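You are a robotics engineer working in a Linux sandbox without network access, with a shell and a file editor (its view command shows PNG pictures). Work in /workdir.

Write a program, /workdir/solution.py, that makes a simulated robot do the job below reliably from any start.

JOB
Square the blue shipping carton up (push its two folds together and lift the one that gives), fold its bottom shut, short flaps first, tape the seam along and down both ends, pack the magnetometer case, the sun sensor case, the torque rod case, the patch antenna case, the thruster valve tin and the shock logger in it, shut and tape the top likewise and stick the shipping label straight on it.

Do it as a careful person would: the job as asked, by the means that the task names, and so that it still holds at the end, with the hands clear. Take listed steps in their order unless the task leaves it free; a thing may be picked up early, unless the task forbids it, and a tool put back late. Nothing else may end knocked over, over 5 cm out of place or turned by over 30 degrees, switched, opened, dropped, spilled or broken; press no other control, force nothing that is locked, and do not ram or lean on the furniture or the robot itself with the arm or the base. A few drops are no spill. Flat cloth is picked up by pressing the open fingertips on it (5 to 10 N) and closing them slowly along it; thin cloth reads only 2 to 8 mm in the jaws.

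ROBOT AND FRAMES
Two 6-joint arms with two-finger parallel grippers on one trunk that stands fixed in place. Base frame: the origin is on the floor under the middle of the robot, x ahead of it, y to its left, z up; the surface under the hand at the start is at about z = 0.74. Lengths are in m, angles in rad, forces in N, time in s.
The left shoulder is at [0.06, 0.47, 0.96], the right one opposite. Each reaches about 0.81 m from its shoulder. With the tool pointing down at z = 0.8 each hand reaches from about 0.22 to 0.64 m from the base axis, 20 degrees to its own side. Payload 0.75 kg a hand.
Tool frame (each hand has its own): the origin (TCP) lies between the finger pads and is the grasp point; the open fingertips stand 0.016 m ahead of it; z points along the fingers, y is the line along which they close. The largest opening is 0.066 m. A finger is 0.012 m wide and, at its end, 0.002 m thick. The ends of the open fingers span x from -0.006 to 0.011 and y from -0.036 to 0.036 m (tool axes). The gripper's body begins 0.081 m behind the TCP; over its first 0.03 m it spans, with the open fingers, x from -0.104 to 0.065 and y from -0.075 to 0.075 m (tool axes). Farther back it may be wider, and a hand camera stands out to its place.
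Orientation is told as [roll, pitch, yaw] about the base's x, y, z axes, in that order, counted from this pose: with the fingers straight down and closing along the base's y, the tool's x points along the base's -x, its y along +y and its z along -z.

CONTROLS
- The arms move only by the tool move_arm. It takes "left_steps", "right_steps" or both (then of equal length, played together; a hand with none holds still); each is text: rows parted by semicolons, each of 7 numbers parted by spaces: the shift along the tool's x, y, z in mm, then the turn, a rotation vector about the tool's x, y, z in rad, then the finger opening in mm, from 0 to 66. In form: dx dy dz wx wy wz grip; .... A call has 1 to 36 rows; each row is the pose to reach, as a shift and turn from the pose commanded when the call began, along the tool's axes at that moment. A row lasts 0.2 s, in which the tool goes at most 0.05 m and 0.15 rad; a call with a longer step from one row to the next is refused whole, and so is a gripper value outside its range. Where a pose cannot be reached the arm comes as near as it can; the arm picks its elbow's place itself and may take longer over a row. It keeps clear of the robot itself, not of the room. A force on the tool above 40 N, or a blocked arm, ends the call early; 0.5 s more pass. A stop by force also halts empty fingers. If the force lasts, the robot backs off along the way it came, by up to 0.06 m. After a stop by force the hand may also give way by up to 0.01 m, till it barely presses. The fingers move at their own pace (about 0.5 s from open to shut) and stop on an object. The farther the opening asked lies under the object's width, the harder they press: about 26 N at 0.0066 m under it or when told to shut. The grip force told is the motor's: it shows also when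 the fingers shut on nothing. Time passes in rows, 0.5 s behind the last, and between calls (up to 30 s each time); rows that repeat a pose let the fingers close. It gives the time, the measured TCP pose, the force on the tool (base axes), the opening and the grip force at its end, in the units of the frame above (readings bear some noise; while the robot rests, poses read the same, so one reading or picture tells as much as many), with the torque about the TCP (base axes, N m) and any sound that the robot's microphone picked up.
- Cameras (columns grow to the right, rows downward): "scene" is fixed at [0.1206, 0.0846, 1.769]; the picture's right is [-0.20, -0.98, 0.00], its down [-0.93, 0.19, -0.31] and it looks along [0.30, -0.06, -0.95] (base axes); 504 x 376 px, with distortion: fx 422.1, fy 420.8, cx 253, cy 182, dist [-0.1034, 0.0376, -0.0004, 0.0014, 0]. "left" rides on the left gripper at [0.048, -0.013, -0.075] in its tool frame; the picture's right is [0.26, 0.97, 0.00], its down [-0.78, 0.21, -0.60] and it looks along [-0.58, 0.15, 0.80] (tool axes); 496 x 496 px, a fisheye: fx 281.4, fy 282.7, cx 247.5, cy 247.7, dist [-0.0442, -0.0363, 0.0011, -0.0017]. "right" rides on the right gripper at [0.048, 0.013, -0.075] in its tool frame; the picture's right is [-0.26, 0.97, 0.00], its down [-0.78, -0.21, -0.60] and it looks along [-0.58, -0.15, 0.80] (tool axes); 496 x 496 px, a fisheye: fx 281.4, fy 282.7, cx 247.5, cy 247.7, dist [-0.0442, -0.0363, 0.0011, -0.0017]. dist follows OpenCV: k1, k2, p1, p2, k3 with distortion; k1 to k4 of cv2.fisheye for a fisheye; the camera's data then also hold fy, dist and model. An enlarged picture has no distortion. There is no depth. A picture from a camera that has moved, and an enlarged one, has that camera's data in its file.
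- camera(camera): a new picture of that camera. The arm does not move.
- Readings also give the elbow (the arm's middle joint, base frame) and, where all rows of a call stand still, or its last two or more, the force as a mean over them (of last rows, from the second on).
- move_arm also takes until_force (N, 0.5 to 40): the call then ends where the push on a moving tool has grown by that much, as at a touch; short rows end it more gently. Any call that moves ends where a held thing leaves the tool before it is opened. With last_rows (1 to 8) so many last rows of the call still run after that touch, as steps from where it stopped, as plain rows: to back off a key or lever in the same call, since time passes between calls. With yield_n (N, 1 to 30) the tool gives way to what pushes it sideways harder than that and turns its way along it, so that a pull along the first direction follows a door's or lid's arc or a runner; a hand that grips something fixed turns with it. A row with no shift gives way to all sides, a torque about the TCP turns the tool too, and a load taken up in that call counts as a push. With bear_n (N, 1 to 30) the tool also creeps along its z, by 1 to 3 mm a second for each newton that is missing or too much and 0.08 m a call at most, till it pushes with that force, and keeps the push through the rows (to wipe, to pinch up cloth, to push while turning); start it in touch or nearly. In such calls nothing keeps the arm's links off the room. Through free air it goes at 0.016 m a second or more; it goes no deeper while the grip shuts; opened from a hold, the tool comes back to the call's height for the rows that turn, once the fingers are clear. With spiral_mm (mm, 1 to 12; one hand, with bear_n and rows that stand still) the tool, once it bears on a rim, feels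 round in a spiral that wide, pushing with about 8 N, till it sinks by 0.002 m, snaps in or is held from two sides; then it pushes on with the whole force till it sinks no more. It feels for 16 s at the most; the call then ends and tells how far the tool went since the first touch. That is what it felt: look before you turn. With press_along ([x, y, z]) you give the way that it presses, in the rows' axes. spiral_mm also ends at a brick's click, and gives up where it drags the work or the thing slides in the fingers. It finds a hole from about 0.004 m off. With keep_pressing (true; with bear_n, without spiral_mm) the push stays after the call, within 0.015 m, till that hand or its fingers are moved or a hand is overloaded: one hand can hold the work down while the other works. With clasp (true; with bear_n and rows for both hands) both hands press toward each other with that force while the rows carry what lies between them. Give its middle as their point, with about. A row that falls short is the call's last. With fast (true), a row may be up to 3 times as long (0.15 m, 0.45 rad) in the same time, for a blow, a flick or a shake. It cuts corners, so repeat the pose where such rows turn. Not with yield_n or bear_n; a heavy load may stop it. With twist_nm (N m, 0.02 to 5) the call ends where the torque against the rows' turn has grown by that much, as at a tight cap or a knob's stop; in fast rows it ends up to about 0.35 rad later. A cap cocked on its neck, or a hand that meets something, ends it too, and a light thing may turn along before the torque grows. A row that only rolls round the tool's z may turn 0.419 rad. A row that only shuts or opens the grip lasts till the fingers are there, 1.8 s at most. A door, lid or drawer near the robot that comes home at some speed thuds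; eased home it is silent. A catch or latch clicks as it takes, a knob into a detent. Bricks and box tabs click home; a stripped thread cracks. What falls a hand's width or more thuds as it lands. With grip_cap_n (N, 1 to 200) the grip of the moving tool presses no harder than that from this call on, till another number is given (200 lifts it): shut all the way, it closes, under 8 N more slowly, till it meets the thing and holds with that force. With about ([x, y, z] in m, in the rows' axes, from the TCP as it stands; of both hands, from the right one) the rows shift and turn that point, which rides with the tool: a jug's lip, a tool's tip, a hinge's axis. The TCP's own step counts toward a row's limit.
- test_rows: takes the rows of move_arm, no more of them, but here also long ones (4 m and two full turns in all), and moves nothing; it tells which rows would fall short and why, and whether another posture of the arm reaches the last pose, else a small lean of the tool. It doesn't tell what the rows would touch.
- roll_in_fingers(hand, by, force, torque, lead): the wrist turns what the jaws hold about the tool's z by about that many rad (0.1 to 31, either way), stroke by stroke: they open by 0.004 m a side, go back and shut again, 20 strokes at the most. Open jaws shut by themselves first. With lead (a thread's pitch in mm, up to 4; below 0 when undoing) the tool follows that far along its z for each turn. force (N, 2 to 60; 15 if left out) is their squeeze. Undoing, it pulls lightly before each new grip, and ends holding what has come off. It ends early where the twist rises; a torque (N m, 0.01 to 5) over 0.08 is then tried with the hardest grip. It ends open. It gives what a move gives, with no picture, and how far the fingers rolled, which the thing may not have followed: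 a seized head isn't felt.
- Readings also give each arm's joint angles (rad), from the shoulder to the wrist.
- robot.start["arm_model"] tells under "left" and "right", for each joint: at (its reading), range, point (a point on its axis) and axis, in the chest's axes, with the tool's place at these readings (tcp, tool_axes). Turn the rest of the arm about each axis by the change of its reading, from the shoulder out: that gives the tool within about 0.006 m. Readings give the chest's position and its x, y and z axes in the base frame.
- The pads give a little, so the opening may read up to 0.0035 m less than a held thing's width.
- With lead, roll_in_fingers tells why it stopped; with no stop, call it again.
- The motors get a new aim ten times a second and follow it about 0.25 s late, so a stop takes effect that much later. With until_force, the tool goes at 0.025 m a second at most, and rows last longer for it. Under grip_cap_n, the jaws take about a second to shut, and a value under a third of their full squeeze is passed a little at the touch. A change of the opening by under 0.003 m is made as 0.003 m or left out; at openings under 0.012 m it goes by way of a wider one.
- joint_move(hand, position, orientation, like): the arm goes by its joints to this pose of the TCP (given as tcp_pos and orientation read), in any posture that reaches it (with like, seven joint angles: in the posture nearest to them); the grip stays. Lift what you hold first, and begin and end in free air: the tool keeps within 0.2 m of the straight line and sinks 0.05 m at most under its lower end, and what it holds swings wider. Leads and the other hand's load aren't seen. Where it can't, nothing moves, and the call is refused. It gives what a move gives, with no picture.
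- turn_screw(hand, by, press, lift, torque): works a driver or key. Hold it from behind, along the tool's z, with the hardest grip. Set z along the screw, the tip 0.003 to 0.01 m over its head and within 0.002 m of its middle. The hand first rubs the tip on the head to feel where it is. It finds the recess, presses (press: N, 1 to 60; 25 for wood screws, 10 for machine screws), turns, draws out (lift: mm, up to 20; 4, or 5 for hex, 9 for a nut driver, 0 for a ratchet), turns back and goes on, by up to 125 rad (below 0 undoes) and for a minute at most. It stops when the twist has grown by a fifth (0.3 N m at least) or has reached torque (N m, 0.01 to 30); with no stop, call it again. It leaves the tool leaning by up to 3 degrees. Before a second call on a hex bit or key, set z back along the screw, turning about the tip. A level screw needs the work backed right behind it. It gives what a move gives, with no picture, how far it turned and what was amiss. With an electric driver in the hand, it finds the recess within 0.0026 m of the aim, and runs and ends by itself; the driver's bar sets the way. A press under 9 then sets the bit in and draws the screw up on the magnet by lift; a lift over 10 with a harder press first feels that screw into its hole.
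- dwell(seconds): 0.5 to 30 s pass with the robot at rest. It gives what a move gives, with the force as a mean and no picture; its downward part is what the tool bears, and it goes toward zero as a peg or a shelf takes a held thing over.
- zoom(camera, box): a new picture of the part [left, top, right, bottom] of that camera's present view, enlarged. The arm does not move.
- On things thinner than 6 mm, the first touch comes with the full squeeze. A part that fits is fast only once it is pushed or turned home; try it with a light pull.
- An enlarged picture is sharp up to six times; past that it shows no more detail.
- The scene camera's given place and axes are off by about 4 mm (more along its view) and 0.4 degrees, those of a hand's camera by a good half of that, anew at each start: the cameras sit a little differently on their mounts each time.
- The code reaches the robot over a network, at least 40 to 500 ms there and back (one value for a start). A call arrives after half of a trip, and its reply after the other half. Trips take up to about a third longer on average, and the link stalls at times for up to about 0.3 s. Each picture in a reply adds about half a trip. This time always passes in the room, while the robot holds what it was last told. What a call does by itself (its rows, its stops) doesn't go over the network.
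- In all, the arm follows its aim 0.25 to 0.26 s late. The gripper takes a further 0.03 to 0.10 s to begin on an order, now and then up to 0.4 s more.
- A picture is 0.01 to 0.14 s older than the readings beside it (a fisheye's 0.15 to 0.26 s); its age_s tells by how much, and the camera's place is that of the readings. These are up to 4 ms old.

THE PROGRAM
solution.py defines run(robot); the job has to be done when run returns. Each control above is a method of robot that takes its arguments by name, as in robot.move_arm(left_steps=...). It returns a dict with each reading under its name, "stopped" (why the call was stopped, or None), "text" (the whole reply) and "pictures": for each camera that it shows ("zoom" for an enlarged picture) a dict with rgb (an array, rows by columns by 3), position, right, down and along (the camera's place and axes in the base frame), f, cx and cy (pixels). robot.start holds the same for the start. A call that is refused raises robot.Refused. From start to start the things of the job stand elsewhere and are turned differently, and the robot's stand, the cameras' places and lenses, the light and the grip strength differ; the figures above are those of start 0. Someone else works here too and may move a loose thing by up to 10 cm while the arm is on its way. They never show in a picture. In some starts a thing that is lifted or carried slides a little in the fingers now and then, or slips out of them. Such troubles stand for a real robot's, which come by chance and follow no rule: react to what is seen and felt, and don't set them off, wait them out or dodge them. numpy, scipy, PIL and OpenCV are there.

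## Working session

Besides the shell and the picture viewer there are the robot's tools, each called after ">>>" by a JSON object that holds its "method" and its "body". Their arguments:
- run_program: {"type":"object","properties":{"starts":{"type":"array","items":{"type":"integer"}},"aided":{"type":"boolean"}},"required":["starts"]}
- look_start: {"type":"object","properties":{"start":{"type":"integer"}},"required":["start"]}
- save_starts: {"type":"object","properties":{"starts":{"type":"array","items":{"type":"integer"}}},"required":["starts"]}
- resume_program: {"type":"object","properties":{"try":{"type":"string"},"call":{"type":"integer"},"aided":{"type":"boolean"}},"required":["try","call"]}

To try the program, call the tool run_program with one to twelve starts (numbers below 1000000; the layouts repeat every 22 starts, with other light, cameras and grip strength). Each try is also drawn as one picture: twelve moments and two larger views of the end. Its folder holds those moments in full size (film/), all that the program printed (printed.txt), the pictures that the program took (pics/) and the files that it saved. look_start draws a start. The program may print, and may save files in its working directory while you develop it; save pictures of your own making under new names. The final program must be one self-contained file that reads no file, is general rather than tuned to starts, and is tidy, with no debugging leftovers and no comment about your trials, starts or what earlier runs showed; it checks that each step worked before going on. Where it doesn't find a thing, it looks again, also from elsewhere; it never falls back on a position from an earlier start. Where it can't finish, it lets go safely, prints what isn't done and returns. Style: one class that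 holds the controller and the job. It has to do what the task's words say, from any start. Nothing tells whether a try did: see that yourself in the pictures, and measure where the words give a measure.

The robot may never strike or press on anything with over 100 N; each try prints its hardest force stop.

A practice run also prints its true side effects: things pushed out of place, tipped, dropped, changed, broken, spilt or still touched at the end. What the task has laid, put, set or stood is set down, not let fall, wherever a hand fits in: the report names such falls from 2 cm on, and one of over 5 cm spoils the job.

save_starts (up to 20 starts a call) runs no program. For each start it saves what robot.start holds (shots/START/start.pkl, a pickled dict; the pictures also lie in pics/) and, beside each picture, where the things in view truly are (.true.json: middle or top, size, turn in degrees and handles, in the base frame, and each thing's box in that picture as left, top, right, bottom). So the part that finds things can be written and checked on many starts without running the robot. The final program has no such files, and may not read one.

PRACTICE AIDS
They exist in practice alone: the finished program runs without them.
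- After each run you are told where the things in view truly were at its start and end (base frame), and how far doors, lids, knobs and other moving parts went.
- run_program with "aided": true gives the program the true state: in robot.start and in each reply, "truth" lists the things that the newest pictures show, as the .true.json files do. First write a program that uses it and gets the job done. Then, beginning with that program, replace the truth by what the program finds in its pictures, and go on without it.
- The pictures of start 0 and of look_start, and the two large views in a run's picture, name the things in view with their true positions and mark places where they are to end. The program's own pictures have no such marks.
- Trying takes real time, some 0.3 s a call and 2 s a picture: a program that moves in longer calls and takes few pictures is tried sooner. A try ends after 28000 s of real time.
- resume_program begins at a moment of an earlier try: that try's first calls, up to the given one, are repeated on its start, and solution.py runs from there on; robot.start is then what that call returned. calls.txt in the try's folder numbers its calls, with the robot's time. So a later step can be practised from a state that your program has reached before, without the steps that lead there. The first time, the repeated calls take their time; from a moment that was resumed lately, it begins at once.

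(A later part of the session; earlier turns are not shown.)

```bash
cd /workdir/src; cat 30_motion.py 40_seeing.py
```

```text
class Packer:
    """The controller and the job."""

    def __init__(self, robot):
        self.robot = robot
        self.reading = robot.start
        self.state = np.zeros(sum(len(spread) for spread in SPREADS.values()))
        self.doubt = np.diag(np.concatenate(list(SPREADS.values())) ** 2)
        self.base, self.lower_flaps, self.packed, self.ease = {}, 0, [], 0
        self.fixtures = {"platform": PLATFORM, "table": box((0.7, 0, TABLE - 0.1), (1.1, 2.4, 0.2))}
        self.held = {hand: [] for hand in HANDS}
        self.grip = {hand: OPEN for hand in HANDS}
        self.load = {hand: NO_LOAD for hand in HANDS}
        self.sent, self.joints, self.side, self.stance = {}, {}, {}, {}
        self.holds, self.heard = {GUN: GUN_HOLD}, []
        self.lenses = robot.start["pictures"]
        self.mounts = {hand: inverse(self.read_pose(hand)) @ camera_pose(self.lenses[hand]) for hand in HANDS}
        self.random = np.random.default_rng(0)
        for hand in HANDS:
            self.hold_still(hand)

    # ------------------------------------------------------------ moving

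    def call(self, control, **arguments):
        reply = getattr(self.robot, control)(**arguments)
        if "left_tcp_pos" in reply:
            self.reading = reply
        self.heard += re.findall(r"\b(?:rip|snap|thud)\b", reply["text"])
        return reply

    def read_pose(self, hand):
        R = Rotation.from_euler("xyz", self.reading[hand + "_orientation"]).as_matrix() @ FINGERS_DOWN
        return backed(pose(self.reading[hand + "_tcp_pos"], R), -TIP)

    def read_joints(self, hand):
        q = np.delete(self.reading[hand + "_joint angles"], 2) * JOINT_SIGN[hand]
        exact = solve(hand, self.read_pose(hand), q)
        return q if exact is None else exact

    def hold_still(self, hand):
        """Command the hand to stay where it is, so that the pose that further rows start from is known."""
        q = self.joints[hand] = self.read_joints(hand)
        self.side[hand] = np.zeros(6)
        self.sent[hand] = forward(hand, q + drag(hand, q, self.side[hand], self.load[hand]))
        T = backed(self.sent[hand], TIP)
        self.call("joint_move", hand=hand, position=T[:3, 3].tolist(), like=np.insert(q * JOINT_SIGN[hand], 2, 0).tolist(),
                  orientation=Rotation.from_matrix(T[:3, :3] @ FINGERS_DOWN).as_euler("xyz").tolist())

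    def offsets(self, hand):
        return self.state[PART["zero", hand]] + self.state[PART["play", hand]]

    def at(self, hand):
        """Where the hand truly is."""
        return forward(hand, self.read_joints(hand) + self.offsets(hand))

    def aim(self, hand):
        """Where the hand was last told to be."""
        return forward(hand, self.joints[hand] + self.offsets(hand))

    def lag(self, hand):
        """How far something holds the fingertips off their aim."""
        return self.at(hand)[:3, 3] - self.aim(hand)[:3, 3]

    def gap(self, hand):
        return self.reading[hand + "_finger_gap"]

    def send(self, rows, **options):
        """Play rows of (joint angles, opening) for one hand or both. Tells whether they ran to their end."""
        aims = {}
        for hand in rows:
            aims[hand] = [(self.sent[hand], self.grip[hand])]
            for q, opening in rows[hand]:
                self.side[hand] = np.clip(self.side[hand] + (q - self.joints[hand]) / 0.0015, -1, 1)
                self.joints[hand], self.grip[hand] = q, opening
                aims[hand].append((forward(hand, q + drag(hand, q, self.side[hand], self.load[hand])), opening))
        fine = {hand: [] for hand in rows}
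        for i in range(len(aims[hand]) - 1):
            steps = [apart(backed(a[i][0], TIP), backed(a[i + 1][0], TIP)) for a in aims.values()]
            parts = 1 + int((np.array(steps) / (0.048, 0.145)).max())
            for hand, a in aims.items():
                fine[hand] += [(blend(a[i][0], a[i + 1][0], (k + 1) / parts), a[i + 1][1]) for k in range(parts)]
        for first in range(0, len(fine[hand]), 36):
            text = {}
            for hand in rows:
                origin, lines = inverse(backed(self.sent[hand], TIP)), []
                for T, opening in fine[hand][first:first + 36]:
                    step = origin @ backed(T, TIP)
                    numbers = [*step[:3, 3] * 1000, *rotvec(step[:3, :3]), min(opening, OPEN) * 1000]
                    lines.append(" ".join(f"{n:.5f}" for n in numbers))
                    self.sent[hand] = T
                text[hand + "_steps"] = "; ".join(lines)
            if self.call("move_arm", **text, **options)["stopped"]:
                for hand in rows:
                    self.hold_still(hand)
                return False
        return True

    def move(self, paths, speed=0.15, rest=0, **options):
        """Lead one hand or both through key poses, each a pose or a pair of pose and opening."""
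        keys = {}
        for hand, path in paths.items():
            keys[hand] = [(self.aim(hand), self.grip[hand])]
            for key in path if isinstance(path, list) else [path]:
                keys[hand].append(key if isinstance(key, tuple) else (key, keys[hand][-1][1]))
        rows = {hand: [(self.joints[hand], None)] for hand in paths}
        for i in range(len(keys[hand]) - 1):
            steps = np.array([apart(k[i][0], k[i + 1][0]) for k in keys.values()])
            parts = 1 + int((steps / (0.2 * speed, min(0.125, 1.2 * speed))).max())
            for part in range(parts):
                goals = {hand: self.joints_for(hand, blend(k[i][0], k[i + 1][0], (part + 1) / parts), rows[hand][-1][0])
                         for hand, k in keys.items()}
                shoulder = max(abs(q[1] - rows[hand][-1][0][1]) for hand, q in goals.items())
                for hand, q in goals.items():
                    between = np.linspace(rows[hand][-1][0], q, 2 + int(shoulder / (0.4 * speed + 0.002)))
                    rows[hand] += [(q, keys[hand][i + 1][1]) for q in between[1:]]
        return self.send({hand: r[1:] + r[-1:] * rest for hand, r in rows.items()}, **options)

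    def joints_for(self, hand, T, near):
        """What the joints have to read for the hand to be at a pose."""
        q = solve(hand, T, near + self.offsets(hand))
        if q is None:
            raise Failed(f"the {hand} hand can't reach {np.round(T[:3, 3], 2)}")
        return q - self.offsets(hand)

    def pressing(self, hand, T, force):
        """The aim that makes the soft arm push with a force while its fingertips are at a pose."""
        q = solve(hand, T, self.posture(hand))
        if q is None:
            return T
        _, points, axes = chain(hand, q)
        return forward(hand, q + COMPLIANCE * (np.cross(T[:3, 3] - points, force) * axes).sum(1))

    def set_grip(self, openings, **options):
        return self.send({hand: [(self.joints[hand], g)] * 3 for hand, g in openings.items()}, **options)

    # ------------------------------------------------------------ finding a way

    def surroundings(self, *but):
        """The boxes of all that is known to stand about, save the things named."""
        return np.vstack([boxes for name, boxes in self.fixtures.items() if name not in but]
                         + [self.boxes(name) for name in self.base if name not in but])

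    def posture(self, hand):
        return self.joints[hand] + self.offsets(hand)

    def room(self, hand, *but, opening=None, laden=True):
        """A function that tells how far the arm, at some joint angles, keeps from all but the things or the arm named."""
        boxes, other = self.surroundings(*but), OTHER[hand]
        other = arm_balls(other, PARK[other] if other in but else self.posture(other), self.grip[other], *self.held[other])

        def gap(q):
            balls = arm_balls(hand, q, self.grip[hand] if opening is None else opening, *self.held[hand] * laden)
            return min(clearance(balls, boxes), (cdist(balls[:, :3], other[:, :3]) - balls[:, 3:] - other[:, 3]).min())
        return gap

    def way(self, hand, goal, opening):
        """The shortest clear way to some joint angles that is found among postures round its two ends."""
        start, gap = self.posture(hand), self.room(hand, opening=opening)
        ends = [(forward(hand, q), q, gap(q)) for q in (start, goal)]

        def clear(q):
            T = forward(hand, q)
            needed = min(0.035, *[own - 0.004 + 0.2 * np.dot(apart(T, end), (1, 0.1)) for end, _, own in ends])
            return joint_room(q) > 0.03 and gap(q) > needed

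        def stops():
            for end, q, _ in ends:
                for by in (0.06, 0.12, 0.2):
                    for T in (backed(end, by), shifted(end, UP * by), shifted(backed(end, by), UP * by)):
                        yield solve(hand, T, q)
            for _ in range(60):
                q = start + (goal - start) * self.random.random()
                q[:3] += (PARK[hand] - q)[:3] * self.random.random(3) ** 2
                yield q + self.random.normal(0, 0.2, 6)

        nodes, checked, more = [start, goal], {}, stops()
        while True:
            cost = cdist(np.multiply(nodes, SWING), np.multiply(nodes, SWING)) + 0.05
            for pair, good in checked.items():
                cost[pair] *= good
            before, route = dijkstra(cost, indices=0, return_predecessors=True)[1], [1]
            while route[0] > 0:
                route.insert(0, before[route[0]])
            if route[0] < 0:
                fresh = [q for q in more if q is not None and clear(q)]
                if not fresh:
                    return None
                nodes += fresh
                continue
            for pair in zip(route, route[1:]):
                if pair not in checked:
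                    checked[pair] = all(map(clear, np.linspace(*[nodes[i] for i in pair], 3 + int(cost[pair] / 0.02))))
                if not checked[pair]:
                    break
            else:
                return [nodes[i] for i in route]

    def travel(self, hand, goal, opening=None, near=None, speed=0.2):
        """Take the hand through free air to a pose or to joint angles."""
        q = goal if np.ndim(goal) == 1 else solve(hand, goal, near)
        opening = self.grip[hand] if opening is None else opening
        way = q is not None and self.way(hand, q, opening)
        if not way:
            raise Failed(f"there is no clear way for the {hand} hand")
        self.forget(("play", hand))
        rows = []
        for a, b in zip(way, way[1:]):
            poses = [forward(hand, q) for q in np.linspace(a, b, 9)]
            parts = 1 + int(8 * (np.array(list(map(apart, poses, poses[1:]))) / (0.2 * speed, 0.65 * speed)).max())
            rows += [(q - self.offsets(hand), opening) for q in np.linspace(a, b, parts + 1)[1:]]
        if not self.send({hand: rows}):
            raise Failed(f"the {hand} hand was stopped on its way")

    def park(self, *hands):
        for hand in hands:
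            if np.abs(self.joints[hand] - PARK[hand]).max() > 0.2:
                self.travel(hand, PARK[hand])

    def easiest(self, what, choices, paths, *but, least=0, most=0.9, **hand_as):
        """Of several choices the one whose paths, given for each hand, are easiest; the earlier of equal ones.

        Gives that choice and, for each hand, the joint angles to begin with; self.ease tells how easy it is.
        """
        gaps = {hand: self.room(hand, *HANDS, *but, **hand_as) for hand in HANDS}
        self.ease, best = least, None
        for choice in choices:
            if self.ease >= most:
                break
            tried = {hand: rehearse(hand, poses, gaps[hand], least=self.ease) for hand, poses in paths(choice).items()}
            ease = min(most, *[ease for ease, _ in tried.values()])
            if ease > self.ease * (1.05 if best else 1):
                self.ease, best = ease, (choice, {hand: q for hand, (_, q) in tried.items()})
        if not best:
            raise Failed(f"there is no room to {what}")
        return best

    def ease_of(self, *searches, most=0.9):
        """How easy the hardest of several things is, each given as the choices and paths for easiest()."""
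        try:
            for choices, paths, opening in searches:
                self.easiest("", choices, paths, CARTON, opening=opening, most=most)
                most = self.ease
        except Failed:
            return 0
        return most

    # ------------------------------------------------------------ seeing

    def forget(self, key, spread=None, value=0):
        """Begin anew with one part of the estimate."""
        part = PART[key]
        self.state[part] = value
        self.doubt[part], self.doubt[:, part] = 0, 0
        self.doubt[part, part] = np.diag(np.square(SPREADS[key] if spread is None else spread))

    def expect(self, name, T, shift=0.03, turn=0.3):
        """Take a thing to lie at about this pose, unsure only of its place and its turn on the level."""
        self.base[name] = T
        self.forget(name, vec(shift, shift, 5 * EXACT, EXACT, EXACT, turn))

    def where(self, name, state=None):
        change, T = (self.state if state is None else state)[PART[name]], self.base[name]
        return shifted(turned(T, change[3:], T[:3, 3]), change[:3])

    def boxes(self, name, state=None, seen=False):
        """A thing's boxes, or those of them whose outline is looked for."""
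        T = self.where(name, state)
        if name != CARTON:
            return placed(T, (OUTLINES if seen else SHAPES)[name])
        shear, *upper = (self.state if state is None else state)[PART[FOLDS]]
        boxes = placed(T, carton_boxes(shear, upper, self.lower_flaps))
        boxes[:, 0, 2] += TABLE - corners(boxes)[..., 2].min() + T[2, 3] - self.base[name][2, 3]
        return boxes

    def touches_table(self, hand):
        """Correct the estimate by the hand's lower fingertip lying on the table, unless it is too far off for that."""
        T, points, axes = chain(hand, self.read_joints(hand) + self.offsets(hand))
        tip = min(apply(T, np.outer((-1, 1), (0, self.gap(hand) / 2 + 0.002, 0))), key=lambda p: p[2])
        if abs(TABLE - tip[2]) < 0.005:
            slope = np.zeros(len(self.state))
            slope[PART["zero", hand]] = slope[PART["play", hand]] = np.cross(axes, tip - points)[:, 2]
            gain = self.doubt @ slope / (slope @ self.doubt @ slope + 0.0003 ** 2)
            self.state += gain * (TABLE - tip[2])
            self.doubt -= np.outer(gain, slope @ self.doubt)

    def true_camera(self, view, state):
        """The pose that the camera of a view truly had, and how the estimate shifts and turns that."""
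        camera, T, frame = view["camera"], view["told"], view["told"][:3, :3]
        effect = np.zeros((6, len(state)))
        if camera != SCENE:
            q = view["joints"] + state[PART["zero", camera]] + state[PART["play", camera]]
            hand, points, axes = chain(camera, q)
            T = hand @ inverse(forward(camera, view["joints"])) @ T
            frame = T[:3, :3]
            effect[:, PART["zero", camera]] = effect[:, PART["play", camera]] = np.c_[np.cross(axes, T[:3, 3] - points), axes].T
        effect[:, PART["mount", camera]] = np.kron(np.eye(2), frame)
        mount = state[PART["mount", camera]]
        return T @ pose(mount[:3], rot(mount[3:])), effect

    def view(self, camera, points=None, margin=0.03):
        """An enlarged picture that takes in these points, or all there is to see."""
        lens = self.lenses[camera]
        size = np.array(lens["rgb"].shape[1::-1])
        low, high = np.zeros(2), size - 1.0
        if camera != SCENE:
            self.call("dwell", seconds=0.5)
        if points is not None:
            T = camera_pose(lens) if camera == SCENE else self.at(camera) @ self.mounts[camera]
            p = apply(inverse(T), np.reshape(points, (-1, 3)))
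            pixels = lens_pixels(lens, (p[:, None] + CORNERS * (margin, margin, 0)).reshape(-1, 3))
            middle, half = (pixels.min(0) + pixels.max(0)) / 2, np.maximum(np.ptp(pixels, axis=0) / 2, size / 14)
            low, high = np.clip(middle - half, 0, size - 41), np.clip(middle + half, 40, size - 1)
        picture = self.call("zoom", camera=camera, box=[int(v) for v in (*low, *high)])["pictures"]["zoom"]
        view = dict(camera=camera, rgb=picture["rgb"], told=camera_pose(picture), f=picture["f"],
                    centre=vec(picture["cx"], picture["cy"]), joints=camera in HANDS and self.read_joints(camera))
        view["pose"] = self.true_camera(view, self.state)[0]
        body = {hand: arm_balls(hand, self.read_joints(hand) + self.offsets(hand), self.gap(hand), *self.held[hand])
                for hand in HANDS}
        if camera != SCENE:
            body[camera] = body[camera][:2 * len(FINGER)]
        balls = np.vstack(list(body.values()))
        cubes = np.concatenate([balls[:, None, :3], view["pose"][:3, :3].T * balls[:, 3, None, None]], axis=1)
        view["hidden"] = silhouette(view, cubes)
        return view

    def fit(self, name, view, reach):
        """Lay a thing's outline on a view. Gives the share of it that fits, the estimate and that one's doubt."""
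        free = np.r_[PART[name], PART[FOLDS]] if name == CARTON else np.r_[PART[name]]
        view, state, like = dict(view), self.state.copy(), likeness(name, view)
        known = np.linalg.inv(self.doubt)
        for reach in np.geomspace(max(reach, 0.004), 0.003, 3 + int(reach ** 0.5 * 25)):
            view["pose"], effect = self.true_camera(view, state)
            boxes = self.boxes(name, state, True)
            edge, share, normals = rim(view, boxes)
            if len(edge) < 12:
                return 0, self.state, self.doubt
            points = rim_points(boxes, edge, share)
            local = apply(inverse(view["pose"]), points)
            pixel = local[:, 2] / view["f"]
            miss, in_sight = find_edges(view, like, project(view, points), normals, np.maximum(reach / pixel, 3))
            found, miss = np.isfinite(miss), np.nan_to_num(miss) * pixel
            across = np.c_[normals, -(normals * local[:, :2]).sum(1) / local[:, 2]] @ view["pose"][:3, :3].T
            slope = -np.c_[across, np.cross(points - view["pose"][:3, 3], across)] @ effect
            for i in free[np.diag(self.doubt)[free] > 2 * EXACT ** 2]:
                nudged = self.boxes(name, state + 1e-5 * (np.arange(len(state)) == i), True)
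                slope[:, i] = ((rim_points(nudged, edge, share) - points) * across).sum(1) / 1e-5
            noise, step = np.hypot(0.0015, pixel) + (reach - 0.003) / 2, np.zeros(len(state))
            for _ in range(4):
                weight = found / noise ** 2 / (1 + ((miss - slope @ step) / np.maximum(reach / 3, pixel)) ** 2)
                sureness = known + slope.T * weight @ slope
                step = np.linalg.solve(sureness, slope.T @ (weight * miss) + known @ (self.state - state))
            state += step
        fits = found & (np.abs(miss - slope @ step) < 0.0015 + pixel)
        return fits.sum() / max(in_sight.sum(), 0.35 * len(edge)), state, np.linalg.inv(sureness)

    def see(self, name, camera=SCENE, reach=0.03, enough=0.55):
        """Look at a thing that is about where it is taken to be. Tells whether it was seen there."""
        view = self.view(camera, corners(self.boxes(name)), reach + 0.01)
        share, state, doubt = self.fit(name, view, reach)
        if share >= enough:
            self.state, self.doubt = state, doubt
        return share >= enough

    def gaze(self, hand, point, distance, lean, roll):
        """Joint angles at which the hand's camera has a point ahead of the fingers; lean is outward and sideways."""
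        out = unit((point - SHOULDER[hand]) * (1, 1, 0))
        along = unit(out * math.tan(lean[0]) + np.cross(UP, out) * math.tan(lean[1]) - UP)
        T = facing(point - along * distance, along, x=-rot(UP * roll) @ out)
        return solve(hand, T @ pose((-0.03, 0, 0)))

    def look_from_above(self, hand, point, distance, lean=(0.2, 0), roll=0.0):
        """Bring the hand's camera over a point, leaning outward as far as the reach needs. Tells whether it could."""
        gap = self.room(hand)
        for further, more in itertools.product((0, 0.06, 0.12), (0, 0.2, 0.4, 0.6)):
            q = self.gaze(hand, point, distance + further, (lean[0] + more, lean[1]), roll)
            if q is not None and gap(q) > 0.04:
                self.travel(hand, q)
                return True
        return False

    def scan(self, camera, area, side=0.55):
        """Views of an area of the table, given by two corners, tile by tile."""
        counts = np.ceil(np.ptp(area, axis=0) / side).astype(int)
        size = np.ptp(area, axis=0) / counts
        tiles = [area[0] + size * index + np.outer((0, 1), size) for index in np.ndindex(*counts)]
        return [(self.view(camera, corners(box((*tile.mean(0), TABLE + 0.04), (*size, 0.08))), 0.05), tile)
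                for tile in tiles]

    def seek(self, name, scan):
        """Try the places in a scan that look most like a thing. Tells whether it is at one of them."""
        T, before = self.where(name), (self.state.copy(), self.doubt.copy(), self.base[name])
        turns = np.radians({CARTON: np.arange(-48, 49, 3), GUN: np.arange(0, 360, 4), LABEL: np.arange(-60, 61, 5),
                            TIN: [0]}.get(name, np.arange(0, 180, 10)))
        places = [place for view, tile in scan for place in
                  likely_places(view, likeness(name, view), self.boxes(name, seen=True), T[:3, 3], tile, turns)]
        for _, x, y, turn in sorted(places, reverse=True)[:4]:
            self.expect(name, pose((x, y, self.base[name][2, 3]), rot(UP * turn) @ T[:3, :3]), 0.015, 0.15)
            if self.see(name, scan[0][0]["camera"], 0.012 if name in (CARTON, GUN) else 0.008):
                return True
        self.state, self.doubt, self.base[name] = before
        return False

    def find(self, name, area, scan=None):
        """Search an area for a thing: with the scene camera, with the arms out of its way, and from the hands."""
        if self.seek(name, scan or self.scan(SCENE, area)):
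            return
        free = [hand for hand in HANDS if not self.held[hand]]
        self.park(*free)
        if self.seek(name, self.scan(SCENE, area, 0.35)) or self.seek(name, self.scan(SCENE, WORKTOP)):
            return
        for point in level_grid(np.add(area[0], 0.1), area[1], 0.2, TABLE).reshape(-1, 3):
            for hand in sorted(free, key=lambda hand: math.dist(SHOULDER[hand], point))[:1]:
                self.park(*[other for other in free if other != hand])
                if self.look_from_above(hand, point, 0.3) and self.seek(name, self.scan(hand, around(point, 0.12))):
                    return
        raise Failed(f"the {name} is nowhere to be seen")

    def check_place(self, name):
        """Make sure of where a thing is, which someone may have moved. Tells whether it is where it was."""
        T = self.where(name)
        self.loosen(name, 0.005, 0.05)
        if not self.see(name, SCENE, 0.012):
            self.find(name, around(T[:3, 3], 0.15))
        return not self.has_moved(name, T)

    def loosen(self, name, shift=0.03, turn=0.3):
        """Allow that a thing has shifted and turned on the level."""
        self.expect(name, pose((*self.where(name)[:2, 3], self.base[name][2, 3]), self.where(name)[:3, :3]), shift, turn)

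    def survey(self):
        """Find all that the job needs, and what stands round it."""
        self.park(*sorted(HANDS, key=lambda hand: abs(self.at(hand)[1, 3]), reverse=True))
        whole = self.view(SCENE, corners(box((0.5, 0, TABLE), (0.75, 1, 0))))
        self.forget(FOLDS, [0.003] + [EXACT] * 4, (rad(2), 0, 0, 0, 0))
        self.expect(CARTON, facing((0.4, 0, TABLE), (-1, 0, 0), x=(0, 1, 0)))
        middle = np.array(((0.25, -0.35), (0.65, 0.2)))
        self.find(CARTON, middle, [(whole, middle)])
        for names, area in ((ITEMS, ((0.22, -0.25), (0.74, 0.6))), ((GUN, LABEL), ((0.32, -0.68), (0.82, -0.2)))):
            scan = self.scan(SCENE, area)
            for name in names:
                self.expect(name, pose((*np.mean(area, 0), TABLE + HEIGHTS[name])))
                self.find(name, area, scan)
        self.fixtures["feeder"] = placed(self.where(LABEL), FEEDER)
        self.edge = table_edge(whole)
        foot = board_foot(whole, self.surroundings("table", "platform"))
        self.fixtures["board"] = placed(foot @ pitched(20), box((0.05, 0, 0.2), (0.1, 0.52, 0.4)))

    def calibrate(self):
        """Learn where the joints' zero points truly are from each hand's views of the flat carton."""
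        for hand, side in SIDES:
            seen = 0
            for along, distance, lean, roll in ((0.05, 0.26, (0.3, 0), 0.9), (0.12, 0.17, (0.1, 0.5), -0.3),
                                                (0, 0.18, (0.7, 0), 0), (0.08, 0.2, (0.2, -0.5), 1.3)):
                point = apply(self.where(CARTON), (along * side, 0, 0))
                if self.look_from_above(hand, point, distance, (lean[0], lean[1] * side), roll * side):
                    seen += self.see(CARTON, hand, 0.035) or not self.check_place(CARTON) and self.see(CARTON, hand, 0.035)
            self.park(hand)
            if not seen:
                raise Failed(f"the {hand} hand's camera doesn't show the carton")

    def approach(self, name, plan):
        """Bring hands near a thing, as plan() gives their joint angles and openings, and look whether it is still there."""
        for _ in range(4):
            goals = plan()
            for hand, (q, opening) in goals.items():
                self.travel(hand, q, opening)
            before = self.where(name)
            self.loosen(name, 0.004, 0.03)
            seen = [self.see(name, hand, 0.01) for hand in goals]
            if (any(seen) or self.see(name, SCENE, 0.01)) and not self.has_moved(name, before):
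                return
            self.park(*goals)
            self.check_place(name)
        raise Failed(f"the {name} isn't where it was seen")

    def has_moved(self, name, before):
        return np.dot(apart(before, self.where(name)), (1, 0.05 * (name != TIN))) > 0.014
```

```bash
cd /workdir/src; cat 50_square.py 55_carry.py 60_flaps.py
```

```text
    # ------------------------------------------------------------ squaring up

    def shear(self):
        return self.state[PART[FOLDS]][0]

    def lying(self):
        """Of the carton on its side: the middle of the wall on the table, and the way along it to the left."""
        T = self.where(CARTON)
        return vec(*(T[:2, 3] + T[:2, 0] * WIDTH / 2 * math.cos(self.shear())), TABLE), T[:3, 0]

    def expect_lying(self, foot, u, degrees):
        middle = foot + UP * CARD + WIDTH / 2 * (UP * math.sin(rad(degrees)) - u * math.cos(rad(degrees)))
        self.expect(CARTON, facing(middle, np.cross(UP, u), x=u), 0.02, 0.1)
        self.forget(FOLDS, [0.15] + [0.02] * 4, (rad(degrees), 0, 0, 0, 0))

    def see_lying(self):
        """Measure where the carton lies on its side and how far it has opened."""
        (foot, u), fits = self.lying(), []
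        view = self.view(SCENE, foot + UP * 0.08 - u * 0.04, 0.26)
        for degrees in (math.degrees(self.shear()), 60, 40, 20, 2):
            self.expect_lying(foot, u, degrees)
            fits.append((*self.fit(CARTON, view, 0.03), self.base[CARTON]))
            if fits[-1][0] > 0.78:
                break
        share, self.state, self.doubt, self.base[CARTON] = max(fits, key=lambda fit: fit[0])
        if share < 0.7:
            self.find(CARTON, around(foot, 0.2))

    def square_up(self):
        """The flat carton gives only if both folds are pushed at the height of their creases, so a few are tried."""
        for heights in ((0, 0), (-0.001, -0.0015), (0.001, 0.0015), (-0.001, 0.0015), (0.001, -0.0015)) * 2:
            if self.shear() < rad(12):
                self.lift_fold(heights)
            if self.shear() > rad(12):
                self.overbend()
            if self.shear() > rad(86):
                return
        raise Failed("the carton doesn't stay square")

    def at_fold(self, hand, angle, out=0.0, up=0.0):
        """A hand at its fold when the carton is sheared to so many degrees.

        The left fingers prop their fold, and in the end push the carton along. Of the right ones the lower is at
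        the crease, or, with some depth, behind the wall while the upper is on the top.
        """
        (foot, u), (along, tilt, skew, drift, height, depth) = self.lying(), self.stance[hand]
        foot = foot + np.cross(UP, u) * along - u * np.interp(angle, (64, 80), (0, drift)) + UP * (height + up)
        skewed = rot(UP * rad(np.interp(angle, (50, 80), (skew, skew / 2 * (hand == LEFT))))) @ u
        if hand == LEFT:
            tip = foot + u * (LENGTH / 2 + 0.004 + out) + UP * np.interp(angle, (54, 64), (0.0025, 0.012))
            return pointing(tip, -skewed, np.interp(angle, (70, 88), (tilt, 44 + abs(skew) / 10)), y=skewed)
        tilt = np.interp(angle, (30, 70, 100, 135), (tilt, 32, 32, 24))
        slant = max(rad(angle), SQUARE - rad(tilt))
        tip = (foot - u * (LENGTH / 2 + 0.003 + out) + UP * CARD + WIDTH * (UP * math.sin(rad(angle)) - u * math.cos(rad(angle)))
               + depth * (ASTRIDE * math.sin(rad(tilt)) / math.sin(slant) - CARD) * (u * math.cos(slant) - UP * math.sin(slant)))
        return pointing(tip, skewed, tilt, y=skewed) @ pose((0, ASTRIDE / 2, 0))

    def reach_folds(self, ends, drifts, heights, depth):
        """Bring the hands beside the folds, each held so that it can follow its fold up to an angle."""
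        start = math.degrees(self.shear())

        def sweep(hand, choice):
            self.stance[hand] = choice
            end = ends[hand == RIGHT]
            return {hand: [self.at_fold(hand, start, 0.012, 0.05), self.at_fold(hand, start, 0.012)]
                    + [self.at_fold(hand, angle) for angle in np.linspace(start, end, 13)] + [self.at_fold(hand, end, 0.06, 0.1)]}

        def plan():
            goals = {}
            for hand, height, opening in zip(HANDS, heights, (0, ASTRIDE)):
                choices = [(along, tilt, skew, drift, height, depth) for tilt in (28, 20) for skew in (0, -25, 25, -45, 45)
                           for drift in (drifts if hand == LEFT else self.stance[LEFT][3:4]) for along in (0, 0.035, -0.035)]
                self.stance[hand], q = self.easiest("reach the folds", choices, lambda choice: sweep(hand, choice),
                                                    CARTON, "table", opening=opening)
                goals[hand] = q[hand], opening
            return goals

        self.approach(CARTON, plan)
        return math.degrees(self.shear())

    def bend(self, angles, share=1.0, hands=HANDS, speed=0.06, rest=0):
        """Follow the folds through some angles, pushing with a share of the force that this takes."""
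        paths, u = {hand: [] for hand in hands}, self.lying()[1]
        for angle in angles:
            inward = np.interp(angle, (12, 26, 60, 80, 88, 105, 135), (19, 15, 8, 8, 18, 16, 10))
            force = share * rot(np.cross(UP, u) * rad(angle)) @ (u * inward + UP * np.interp(angle, (2, 90, 135), (0, 6.5, 9)))
            for hand in hands:
                paths[hand].append(self.pressing(hand, self.at_fold(hand, angle), force if hand == RIGHT else -u * (force @ u)))
        return self.move(paths, speed, rest)

    def leave_folds(self, degrees, *hands):
        """Draw hands back from the carton, which is then sheared by about so much."""
        foot, u = self.lying()
        self.move({hand: [shifted(self.at(hand), u * (out if hand == LEFT else -out) + UP * up)
                          for out, up in ((0.008, 0.004), (0.05, 0.08))] for hand in hands}, 0.08)
        self.expect_lying(foot - u * self.stance[RIGHT][3], u, degrees)
        self.stance[RIGHT] = self.stance[RIGHT][:3] + (0,) + self.stance[RIGHT][4:]
        self.park(*hands)

    def lift_fold(self, heights):
        """Push the two folds together and lift the right one."""
        def span():
            return math.dist(self.at(LEFT)[:3, 3], apply(self.at(RIGHT), (0, -ASTRIDE / 2, 0)))

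        start = self.reach_folds((66, 75), [0], heights, 0)
        self.move({hand: [self.at_fold(hand, start, 0.01, 0.05), self.at_fold(hand, 1, 0.01, 0.003)] for hand in HANDS}, 0.08)
        self.move({hand: self.at_fold(hand, 0, 0.01, -0.006) for hand in HANDS}, 0.012, rest=1)
        for hand in HANDS:
            self.touches_table(hand)
        self.move({hand: [self.at_fold(hand, start, 0.01), self.at_fold(hand, start)] for hand in HANDS}, 0.02)
        gives = self.bend([start], speed=0.03) and span() > LENGTH + WIDTH - 0.015
        if gives:
            before = span()
            gives = self.bend(np.linspace(start, 26, 7)[1:], speed=0.04) and 0.005 < before - span() < 0.024
            if gives and self.bend(range(30, 76, 5), rest=15):
                self.bend((68, 60, 52, 44), 0.2)
            else:
                self.bend(np.linspace(26, start, 5), 0.6)
        self.leave_folds(25 if gives else start, *HANDS)
        self.see_lying()

    def overbend(self):
        """Bend the carton far past square, as it springs back by some 50 degrees."""
        drift = np.clip(self.lying()[0][1] + 0.04, 0.04, 0.11)
        start = self.reach_folds((88, 135), drift + vec(0, 0.04, -0.04), (0, 0), 1) - 2
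        self.move({hand: [self.at_fold(hand, start, 0.012, 0.05), self.at_fold(hand, start, 0.012)] for hand in HANDS}, 0.06)
        if self.bend([start], 0.5) and self.bend(np.linspace(start + 4, 88, 14)):
            self.leave_folds(88, LEFT)
            if self.bend(range(92, 138, 4), 1, [RIGHT], rest=20):
                self.bend(range(132, 95, -6), 0.6, [RIGHT])
                self.bend((92, 86), 0.1, [RIGHT])
            self.leave_folds(90, RIGHT)
        else:
            self.leave_folds(start, *HANDS)
        self.see_lying()

    # ------------------------------------------------------------ moving the carton

    def hull(self):
        """The box round the square carton with its upper flaps straight, in its own frame."""
        points = corners(carton_boxes(SQUARE, np.zeros(4), self.lower_flaps)).reshape(-1, 3)
        return box((points.min(0) + points.max(0)) / 2, np.ptp(points, axis=0))

    def resting(self, T, lift=0.0):
        """A pose of the carton, raised or lowered until its lowest point is so high over the table."""
        return shifted(T, UP * (TABLE + lift - corners(placed(T, self.hull()))[..., 2].min()))

    def spots(self, places, roll=0):
        """The carton's poses at places (x, y, yaw), with x counted from as near to the robot as the table allows."""
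        near = max(self.edge + 0.085, 0.35)
        return [self.resting(upright((near + x, y, 0), rad(yaw)) @ rolled(roll)) for x, y, yaw in places]

    def see_carton(self, flaps=None):
        """Measure where the squared carton is, with its upper flaps at about these angles."""
        self.loosen(CARTON, 0.015, 0.1)
        if flaps is not None:
            self.forget(FOLDS, [0.04] + [0.15] * 4, np.radians((90, *flaps)))
        if not self.see(CARTON, SCENE, 0.02):
            self.find(CARTON, around(self.where(CARTON)[:3, 3], 0.15))

    def clasps(self, side, *poses):
        """Ways to lay the fingers' ends, which alone hold by friction, on a short wall: high up at all these poses."""
        middle = sum(T[2, :3] * (0.875 - T[2, 3]) for T in poses).clip((0, -0.045, -0.03), (0, 0.045, 0.03))
        return [facing(middle + (side * (LENGTH / 2 + CARD), 0, 0), (-side, 0, 0), y=(0, sign, 0)) @ pitched(pitch)
                for pitch in (8, 0, -8) for sign in (1, -1)]

    def ease_of_clasping(self, T, most=0.9):
        return self.ease_of(*[(self.clasps(side, T), lambda H, hand=hand: {hand: [backed(T @ H, 0.035), T @ H]}, CLASP)
                              for hand, side in SIDES], most=most)

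    def roll_over(self, spots, then=None):
        """Lift the carton by its short walls and give it a quarter roll."""
        self.carry(spots, self.clasps, CLASP, CLASP, 0.04, 10, then)

    def slide_lying(self):
        """Nudge the carton on its side to where both hands can clasp it."""
        def grasps(side, start, _):
            up = start[2, :3]
            tip, way = vec(side * (LENGTH / 2 + CARD + 0.005), 0, 0) + up * 0.03, -side * vec(1, 0, 0)
            return [facing(tip, way * math.sin(rad(tilt)) - up * math.cos(rad(tilt)), y=(0, 0, sign))
                    for tilt in (55, 42, 68) for sign in (1, -1)]

        T = self.where(CARTON)
        off = wrap(SQUARE - azimuth(T[:3, 0]))
        self.carry([shifted(turned(T, UP * off * share, T[:3, 3]), heading(SQUARE - off + off * share / 2) * by)
                    for by in (0, 0.04, -0.04, 0.08, -0.08, 0.12, -0.12) for share in (1, 0.5, 0)],
                   grasps, CLASP, CLASP, then=self.ease_of_clasping)

    def stand_up(self, spots):
        for _ in range(3):
            if self.ease_of_clasping(self.where(CARTON)) < 0.4:
                self.slide_lying()
        self.roll_over(spots)

    def slide_shut(self, spots):
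        """Slide the shut carton with each hand astride a corner."""
        def grasps(side, *_):
            out = side * unit((1, -1, 0))
            tip = side * vec(LENGTH / 2 + CARD, -WIDTH / 2 - CARD, 0) + out * (0.005 - CLASP / 2) + UP * 0.02
            return [pointing(tip, -out, tilt, y=np.cross(UP, out) * sign) for tilt in (55, 40) for sign in (1, -1)]

        self.carry(spots, grasps, CLASP, CLASP)

    def slide_open(self, spots, then):
        """Slide the carton by its two standing long flaps."""
        def grasps(side, *_):
            return [pointing(vec(side * along, -side * (WIDTH + CARD) / 2, HINGE[0] + FLAP - 0.035), vec(-side, 0, 0), tilt,
                             y=(0, sign, 0)) for along, tilt in ((0.06, 20), (0.06, 0), (0.08, 40), (0.09, 60), (0, 0)) for sign in (1, -1)]

        self.carry(spots, grasps, 0.04, 0, 0.003, then=then)

    def carry(self, spots, grasps, wide, narrow, lift=0.0, squeeze=0, then=None):
        """Take the carton in both hands to the best of some spots; then(T) tells how easy the next steps are at one."""
        others = balls_round(self.surroundings(CARTON, "table", "platform"))
        way = {}

        def course(goal):
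            start = self.resting(self.where(CARTON))
            between = [self.resting(blend(start, goal, t), lift) for t in np.linspace(0, 1, 9)]
            return [start, *between, self.resting(goal, min(lift, 0.006)), goal]

        def path(grasp, steps):
            poses = [T @ grasp for T in steps[:1] + steps[1:-2:2] + steps[-1:]]
            return [backed(poses[0], back), *poses, backed(poses[-1], back)]

        def plan():
            best = 0, None
            for goal in spots:
                steps, tried = course(goal), {}
                gaps = [clearance(others, placed(T, self.hull())) for T in steps[3:]]
                ease = min(1, 0.2 + min(gaps) / 0.02, gaps[-1] / 0.025)
                try:
                    for hand, side in SIDES:
                        tried[hand] = self.easiest("hold the carton", grasps(side, steps[0], goal),
                                                   lambda grasp: {hand: path(grasp, steps)}, CARTON,
                                                   opening=wide, least=best[0] * 1.1, most=ease)
                        ease = self.ease
                except Failed:
                    continue
                ease = then(goal, ease) if then else ease
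                if ease > best[0]:
                    best = ease, dict(tried, goal=goal)
                if ease > 0.7:
                    break
            if not best[0]:
                raise Failed("there is no way to move the carton")
            way.update(best[1])
            return {hand: (way[hand][1][hand], wide) for hand in HANDS}

        def holding(poses):
            return {hand: [self.pressing(hand, T @ way[hand][0], -side * squeeze * T[:3, 0]) for T in poses]
                    for hand, side in SIDES}

        def beside(T, *gaps):
            return {hand: [backed(T @ way[hand][0], gap) for gap in gaps] for hand in HANDS}

        back = 0.035 if narrow else 0.06
        self.approach(CARTON, plan)
        steps = course(way["goal"])
        self.move(beside(steps[0], 0.008), 0.06)
        self.move(holding(steps[:1]), 0.025)
        self.set_grip(dict.fromkeys(HANDS, narrow))
        if self.move(holding(steps[1:-1]), 0.08):
            self.move(holding(steps[-1:]), 0.02, rest=1)
        self.set_grip(dict.fromkeys(HANDS, wide))
        self.move(beside(steps[-1], 0.003, back), 0.05)
        self.expect(CARTON, steps[-1])
        self.park(*HANDS)
        self.see_carton(self.flaps())

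    # ------------------------------------------------------------ folding the flaps

    def flaps(self):
        return np.degrees(self.state[PART[FOLDS]][1:])

    def at_short_flap(self, hand, T, angle, lean, out=0.0):
        """The inner finger of an open hand on the short flap on its side, and the way in which that flap gives."""
        inward, across = T[:3, 0] * (-1 if hand == LEFT else 1), T[:3, 1]
        along, onward = [inward * math.sin(a) + UP * math.cos(a) for a in (rad(angle), rad(angle + 90))]
        tip = T[:3, 3] - inward * (LENGTH + CARD) / 2 + UP * HINGE[1] + along * 0.05 - onward * (0.003 + out)
        H = pointing(tip, inward, np.interp(angle, (0, 70), (42, 33)), y=T[:3, 0])
        H = H @ pose((0, 0.03 if hand == LEFT else -0.03, 0), rot((0, rad(lean), 0)))
        return H, onward

    def short_flap_path(self, hand, T, lean):
        return ([self.at_short_flap(hand, T, 0, lean, 0.035)[0]]
                + [self.at_short_flap(hand, T, angle, lean)[0] for angle in (0, 45, 90, 140)])

    def fold_short_flaps(self):
        """Push both short flaps in together, and hold them far past shut until they stay shut."""
        leans = {}

        def plan():
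            goals = {}
            for hand in HANDS:
                leans[hand], q = self.easiest("fold the short flaps", (0, -12, 12, -24),
                                              lambda lean: {hand: self.short_flap_path(hand, self.where(CARTON), lean)},
                                              CARTON, opening=0.06)
                goals[hand] = q[hand], 0.06
            return goals

        def push(angles, share, out=0.0, speed=0.06):
            paths = {hand: [] for hand in HANDS}
            for hand, angle in itertools.product(HANDS, angles):
                H, onward = self.at_short_flap(hand, self.where(CARTON), angle, leans[hand], out)
                paths[hand].append(self.pressing(hand, H, onward * share * np.interp(angle, (0, 120, 136), (0, 5, 9))))
            return self.move(paths, speed)

        for seconds in (15, 30, 30):
            self.approach(CARTON, plan)
            if push(range(0, 137, 8), 1):
                self.call("dwell", seconds=seconds)
            push(range(128, 70, -12), 0.3)
            self.move({hand: shifted(self.aim(hand), UP * 0.09) for hand in HANDS})
            self.forget(FOLDS, value=np.radians((90, 0, 85, 0, 85)))
            self.park(*HANDS)
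            self.see_carton((0, 85, 0, 85))
            if self.flaps()[1::2].min() > 76:
                return
        raise Failed("the short flaps don't stay shut")

    def at_long_flap(self, hand, T, angle, lean, out=0.0, along=0.03):
        """Shut fingers on the long flap that is the hand's own, and the way in which that flap gives."""
        inward = vec(0, 1 if hand == LEFT else -1, 0)
        radial, onward = [inward * math.sin(a) + UP * math.cos(a) for a in (rad(angle), rad(angle + 90))]
        tip = (vec(along, 0, HINGE[0]) - inward * (WIDTH + CARD) / 2 + radial * np.interp(angle, (0, 90), (0.065, 0.05))
               - onward * (0.004 + out))
        return T @ pointing(tip, inward, np.interp(angle, (0, 90), (40, 30)), x=(1, 0, 0)) @ pitched(-lean), T[:3, :3] @ onward

    def straddle(self, T):
        """The left hand with a finger on each long flap, near their left ends."""
        return T @ pointing(vec(0.06, 0, TOP + 0.003), vec(-1, 0, 0), 40, x=(1, 0, 0))

    def beside_seam(self, T, choice):
        """The left hand on its own long flap, out of the tape gun's way."""
        along, turn = choice
        toward = heading(SQUARE + rad(turn))
        return T @ pointing(vec(along, -0.062, TOP + 0.003), toward, 40, x=toward)

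    def long_flap_search(self, hand, T):
        def path(lean):
            poses = [self.at_long_flap(hand, T, *at)[0] for at in ((0, lean, 0.035), (45, lean), (90, lean))]
            return {hand: poses + [self.straddle(T) if hand == LEFT else shifted(poses[-1], -0.1 * T[:3, 0])]}

        return (25, 15, 35) if hand == LEFT else (0, -15, 15), path, 0

    def fold_long_flaps(self):
        """Fold both long flaps together, and leave the left hand holding them down."""
        leans = {}

        def plan():
            goals = {}
            for hand in HANDS:
                leans[hand], q = self.easiest("fold the long flaps", *self.long_flap_search(hand, self.where(CARTON))[:2],
                                              CARTON, opening=0)
                goals[hand] = q[hand], 0
            return goals

        def pushing(hand, angle, force, along=0.03):
            H, onward = self.at_long_flap(hand, T, angle, leans[hand], along=along)
            return self.pressing(hand, H, onward * force)

        self.approach(CARTON, plan)
        T = self.where(CARTON)
        if not self.move({hand: [pushing(hand, angle, angle / 15) for angle in range(0, 91, 6)] for hand in HANDS}, 0.06):
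            raise Failed("the long flaps don't fold")
        self.move({RIGHT: [pushing(RIGHT, 90, 4, along) for along in (-0.076, -0.07)]}, 0.05)
        first, turning = self.at_long_flap(LEFT, T, 90, leans[LEFT])[0], []
        for t in np.linspace(0.1, 1, 10):
            H = blend(first, self.straddle(T), t)
            turning.append((self.pressing(LEFT, shifted(H, UP * OPEN / 2 * t * abs(H[2, 1])), -UP * (6 + 10 * t)), OPEN * t))
        self.move({LEFT: turning}, 0.05)
        self.move({RIGHT: shifted(self.at(RIGHT), UP * 0.08 + T[:3, 1] * 0.04)})
        self.forget(FOLDS, [0.02] + [0.03] * 4, np.radians([90] * 5))
```

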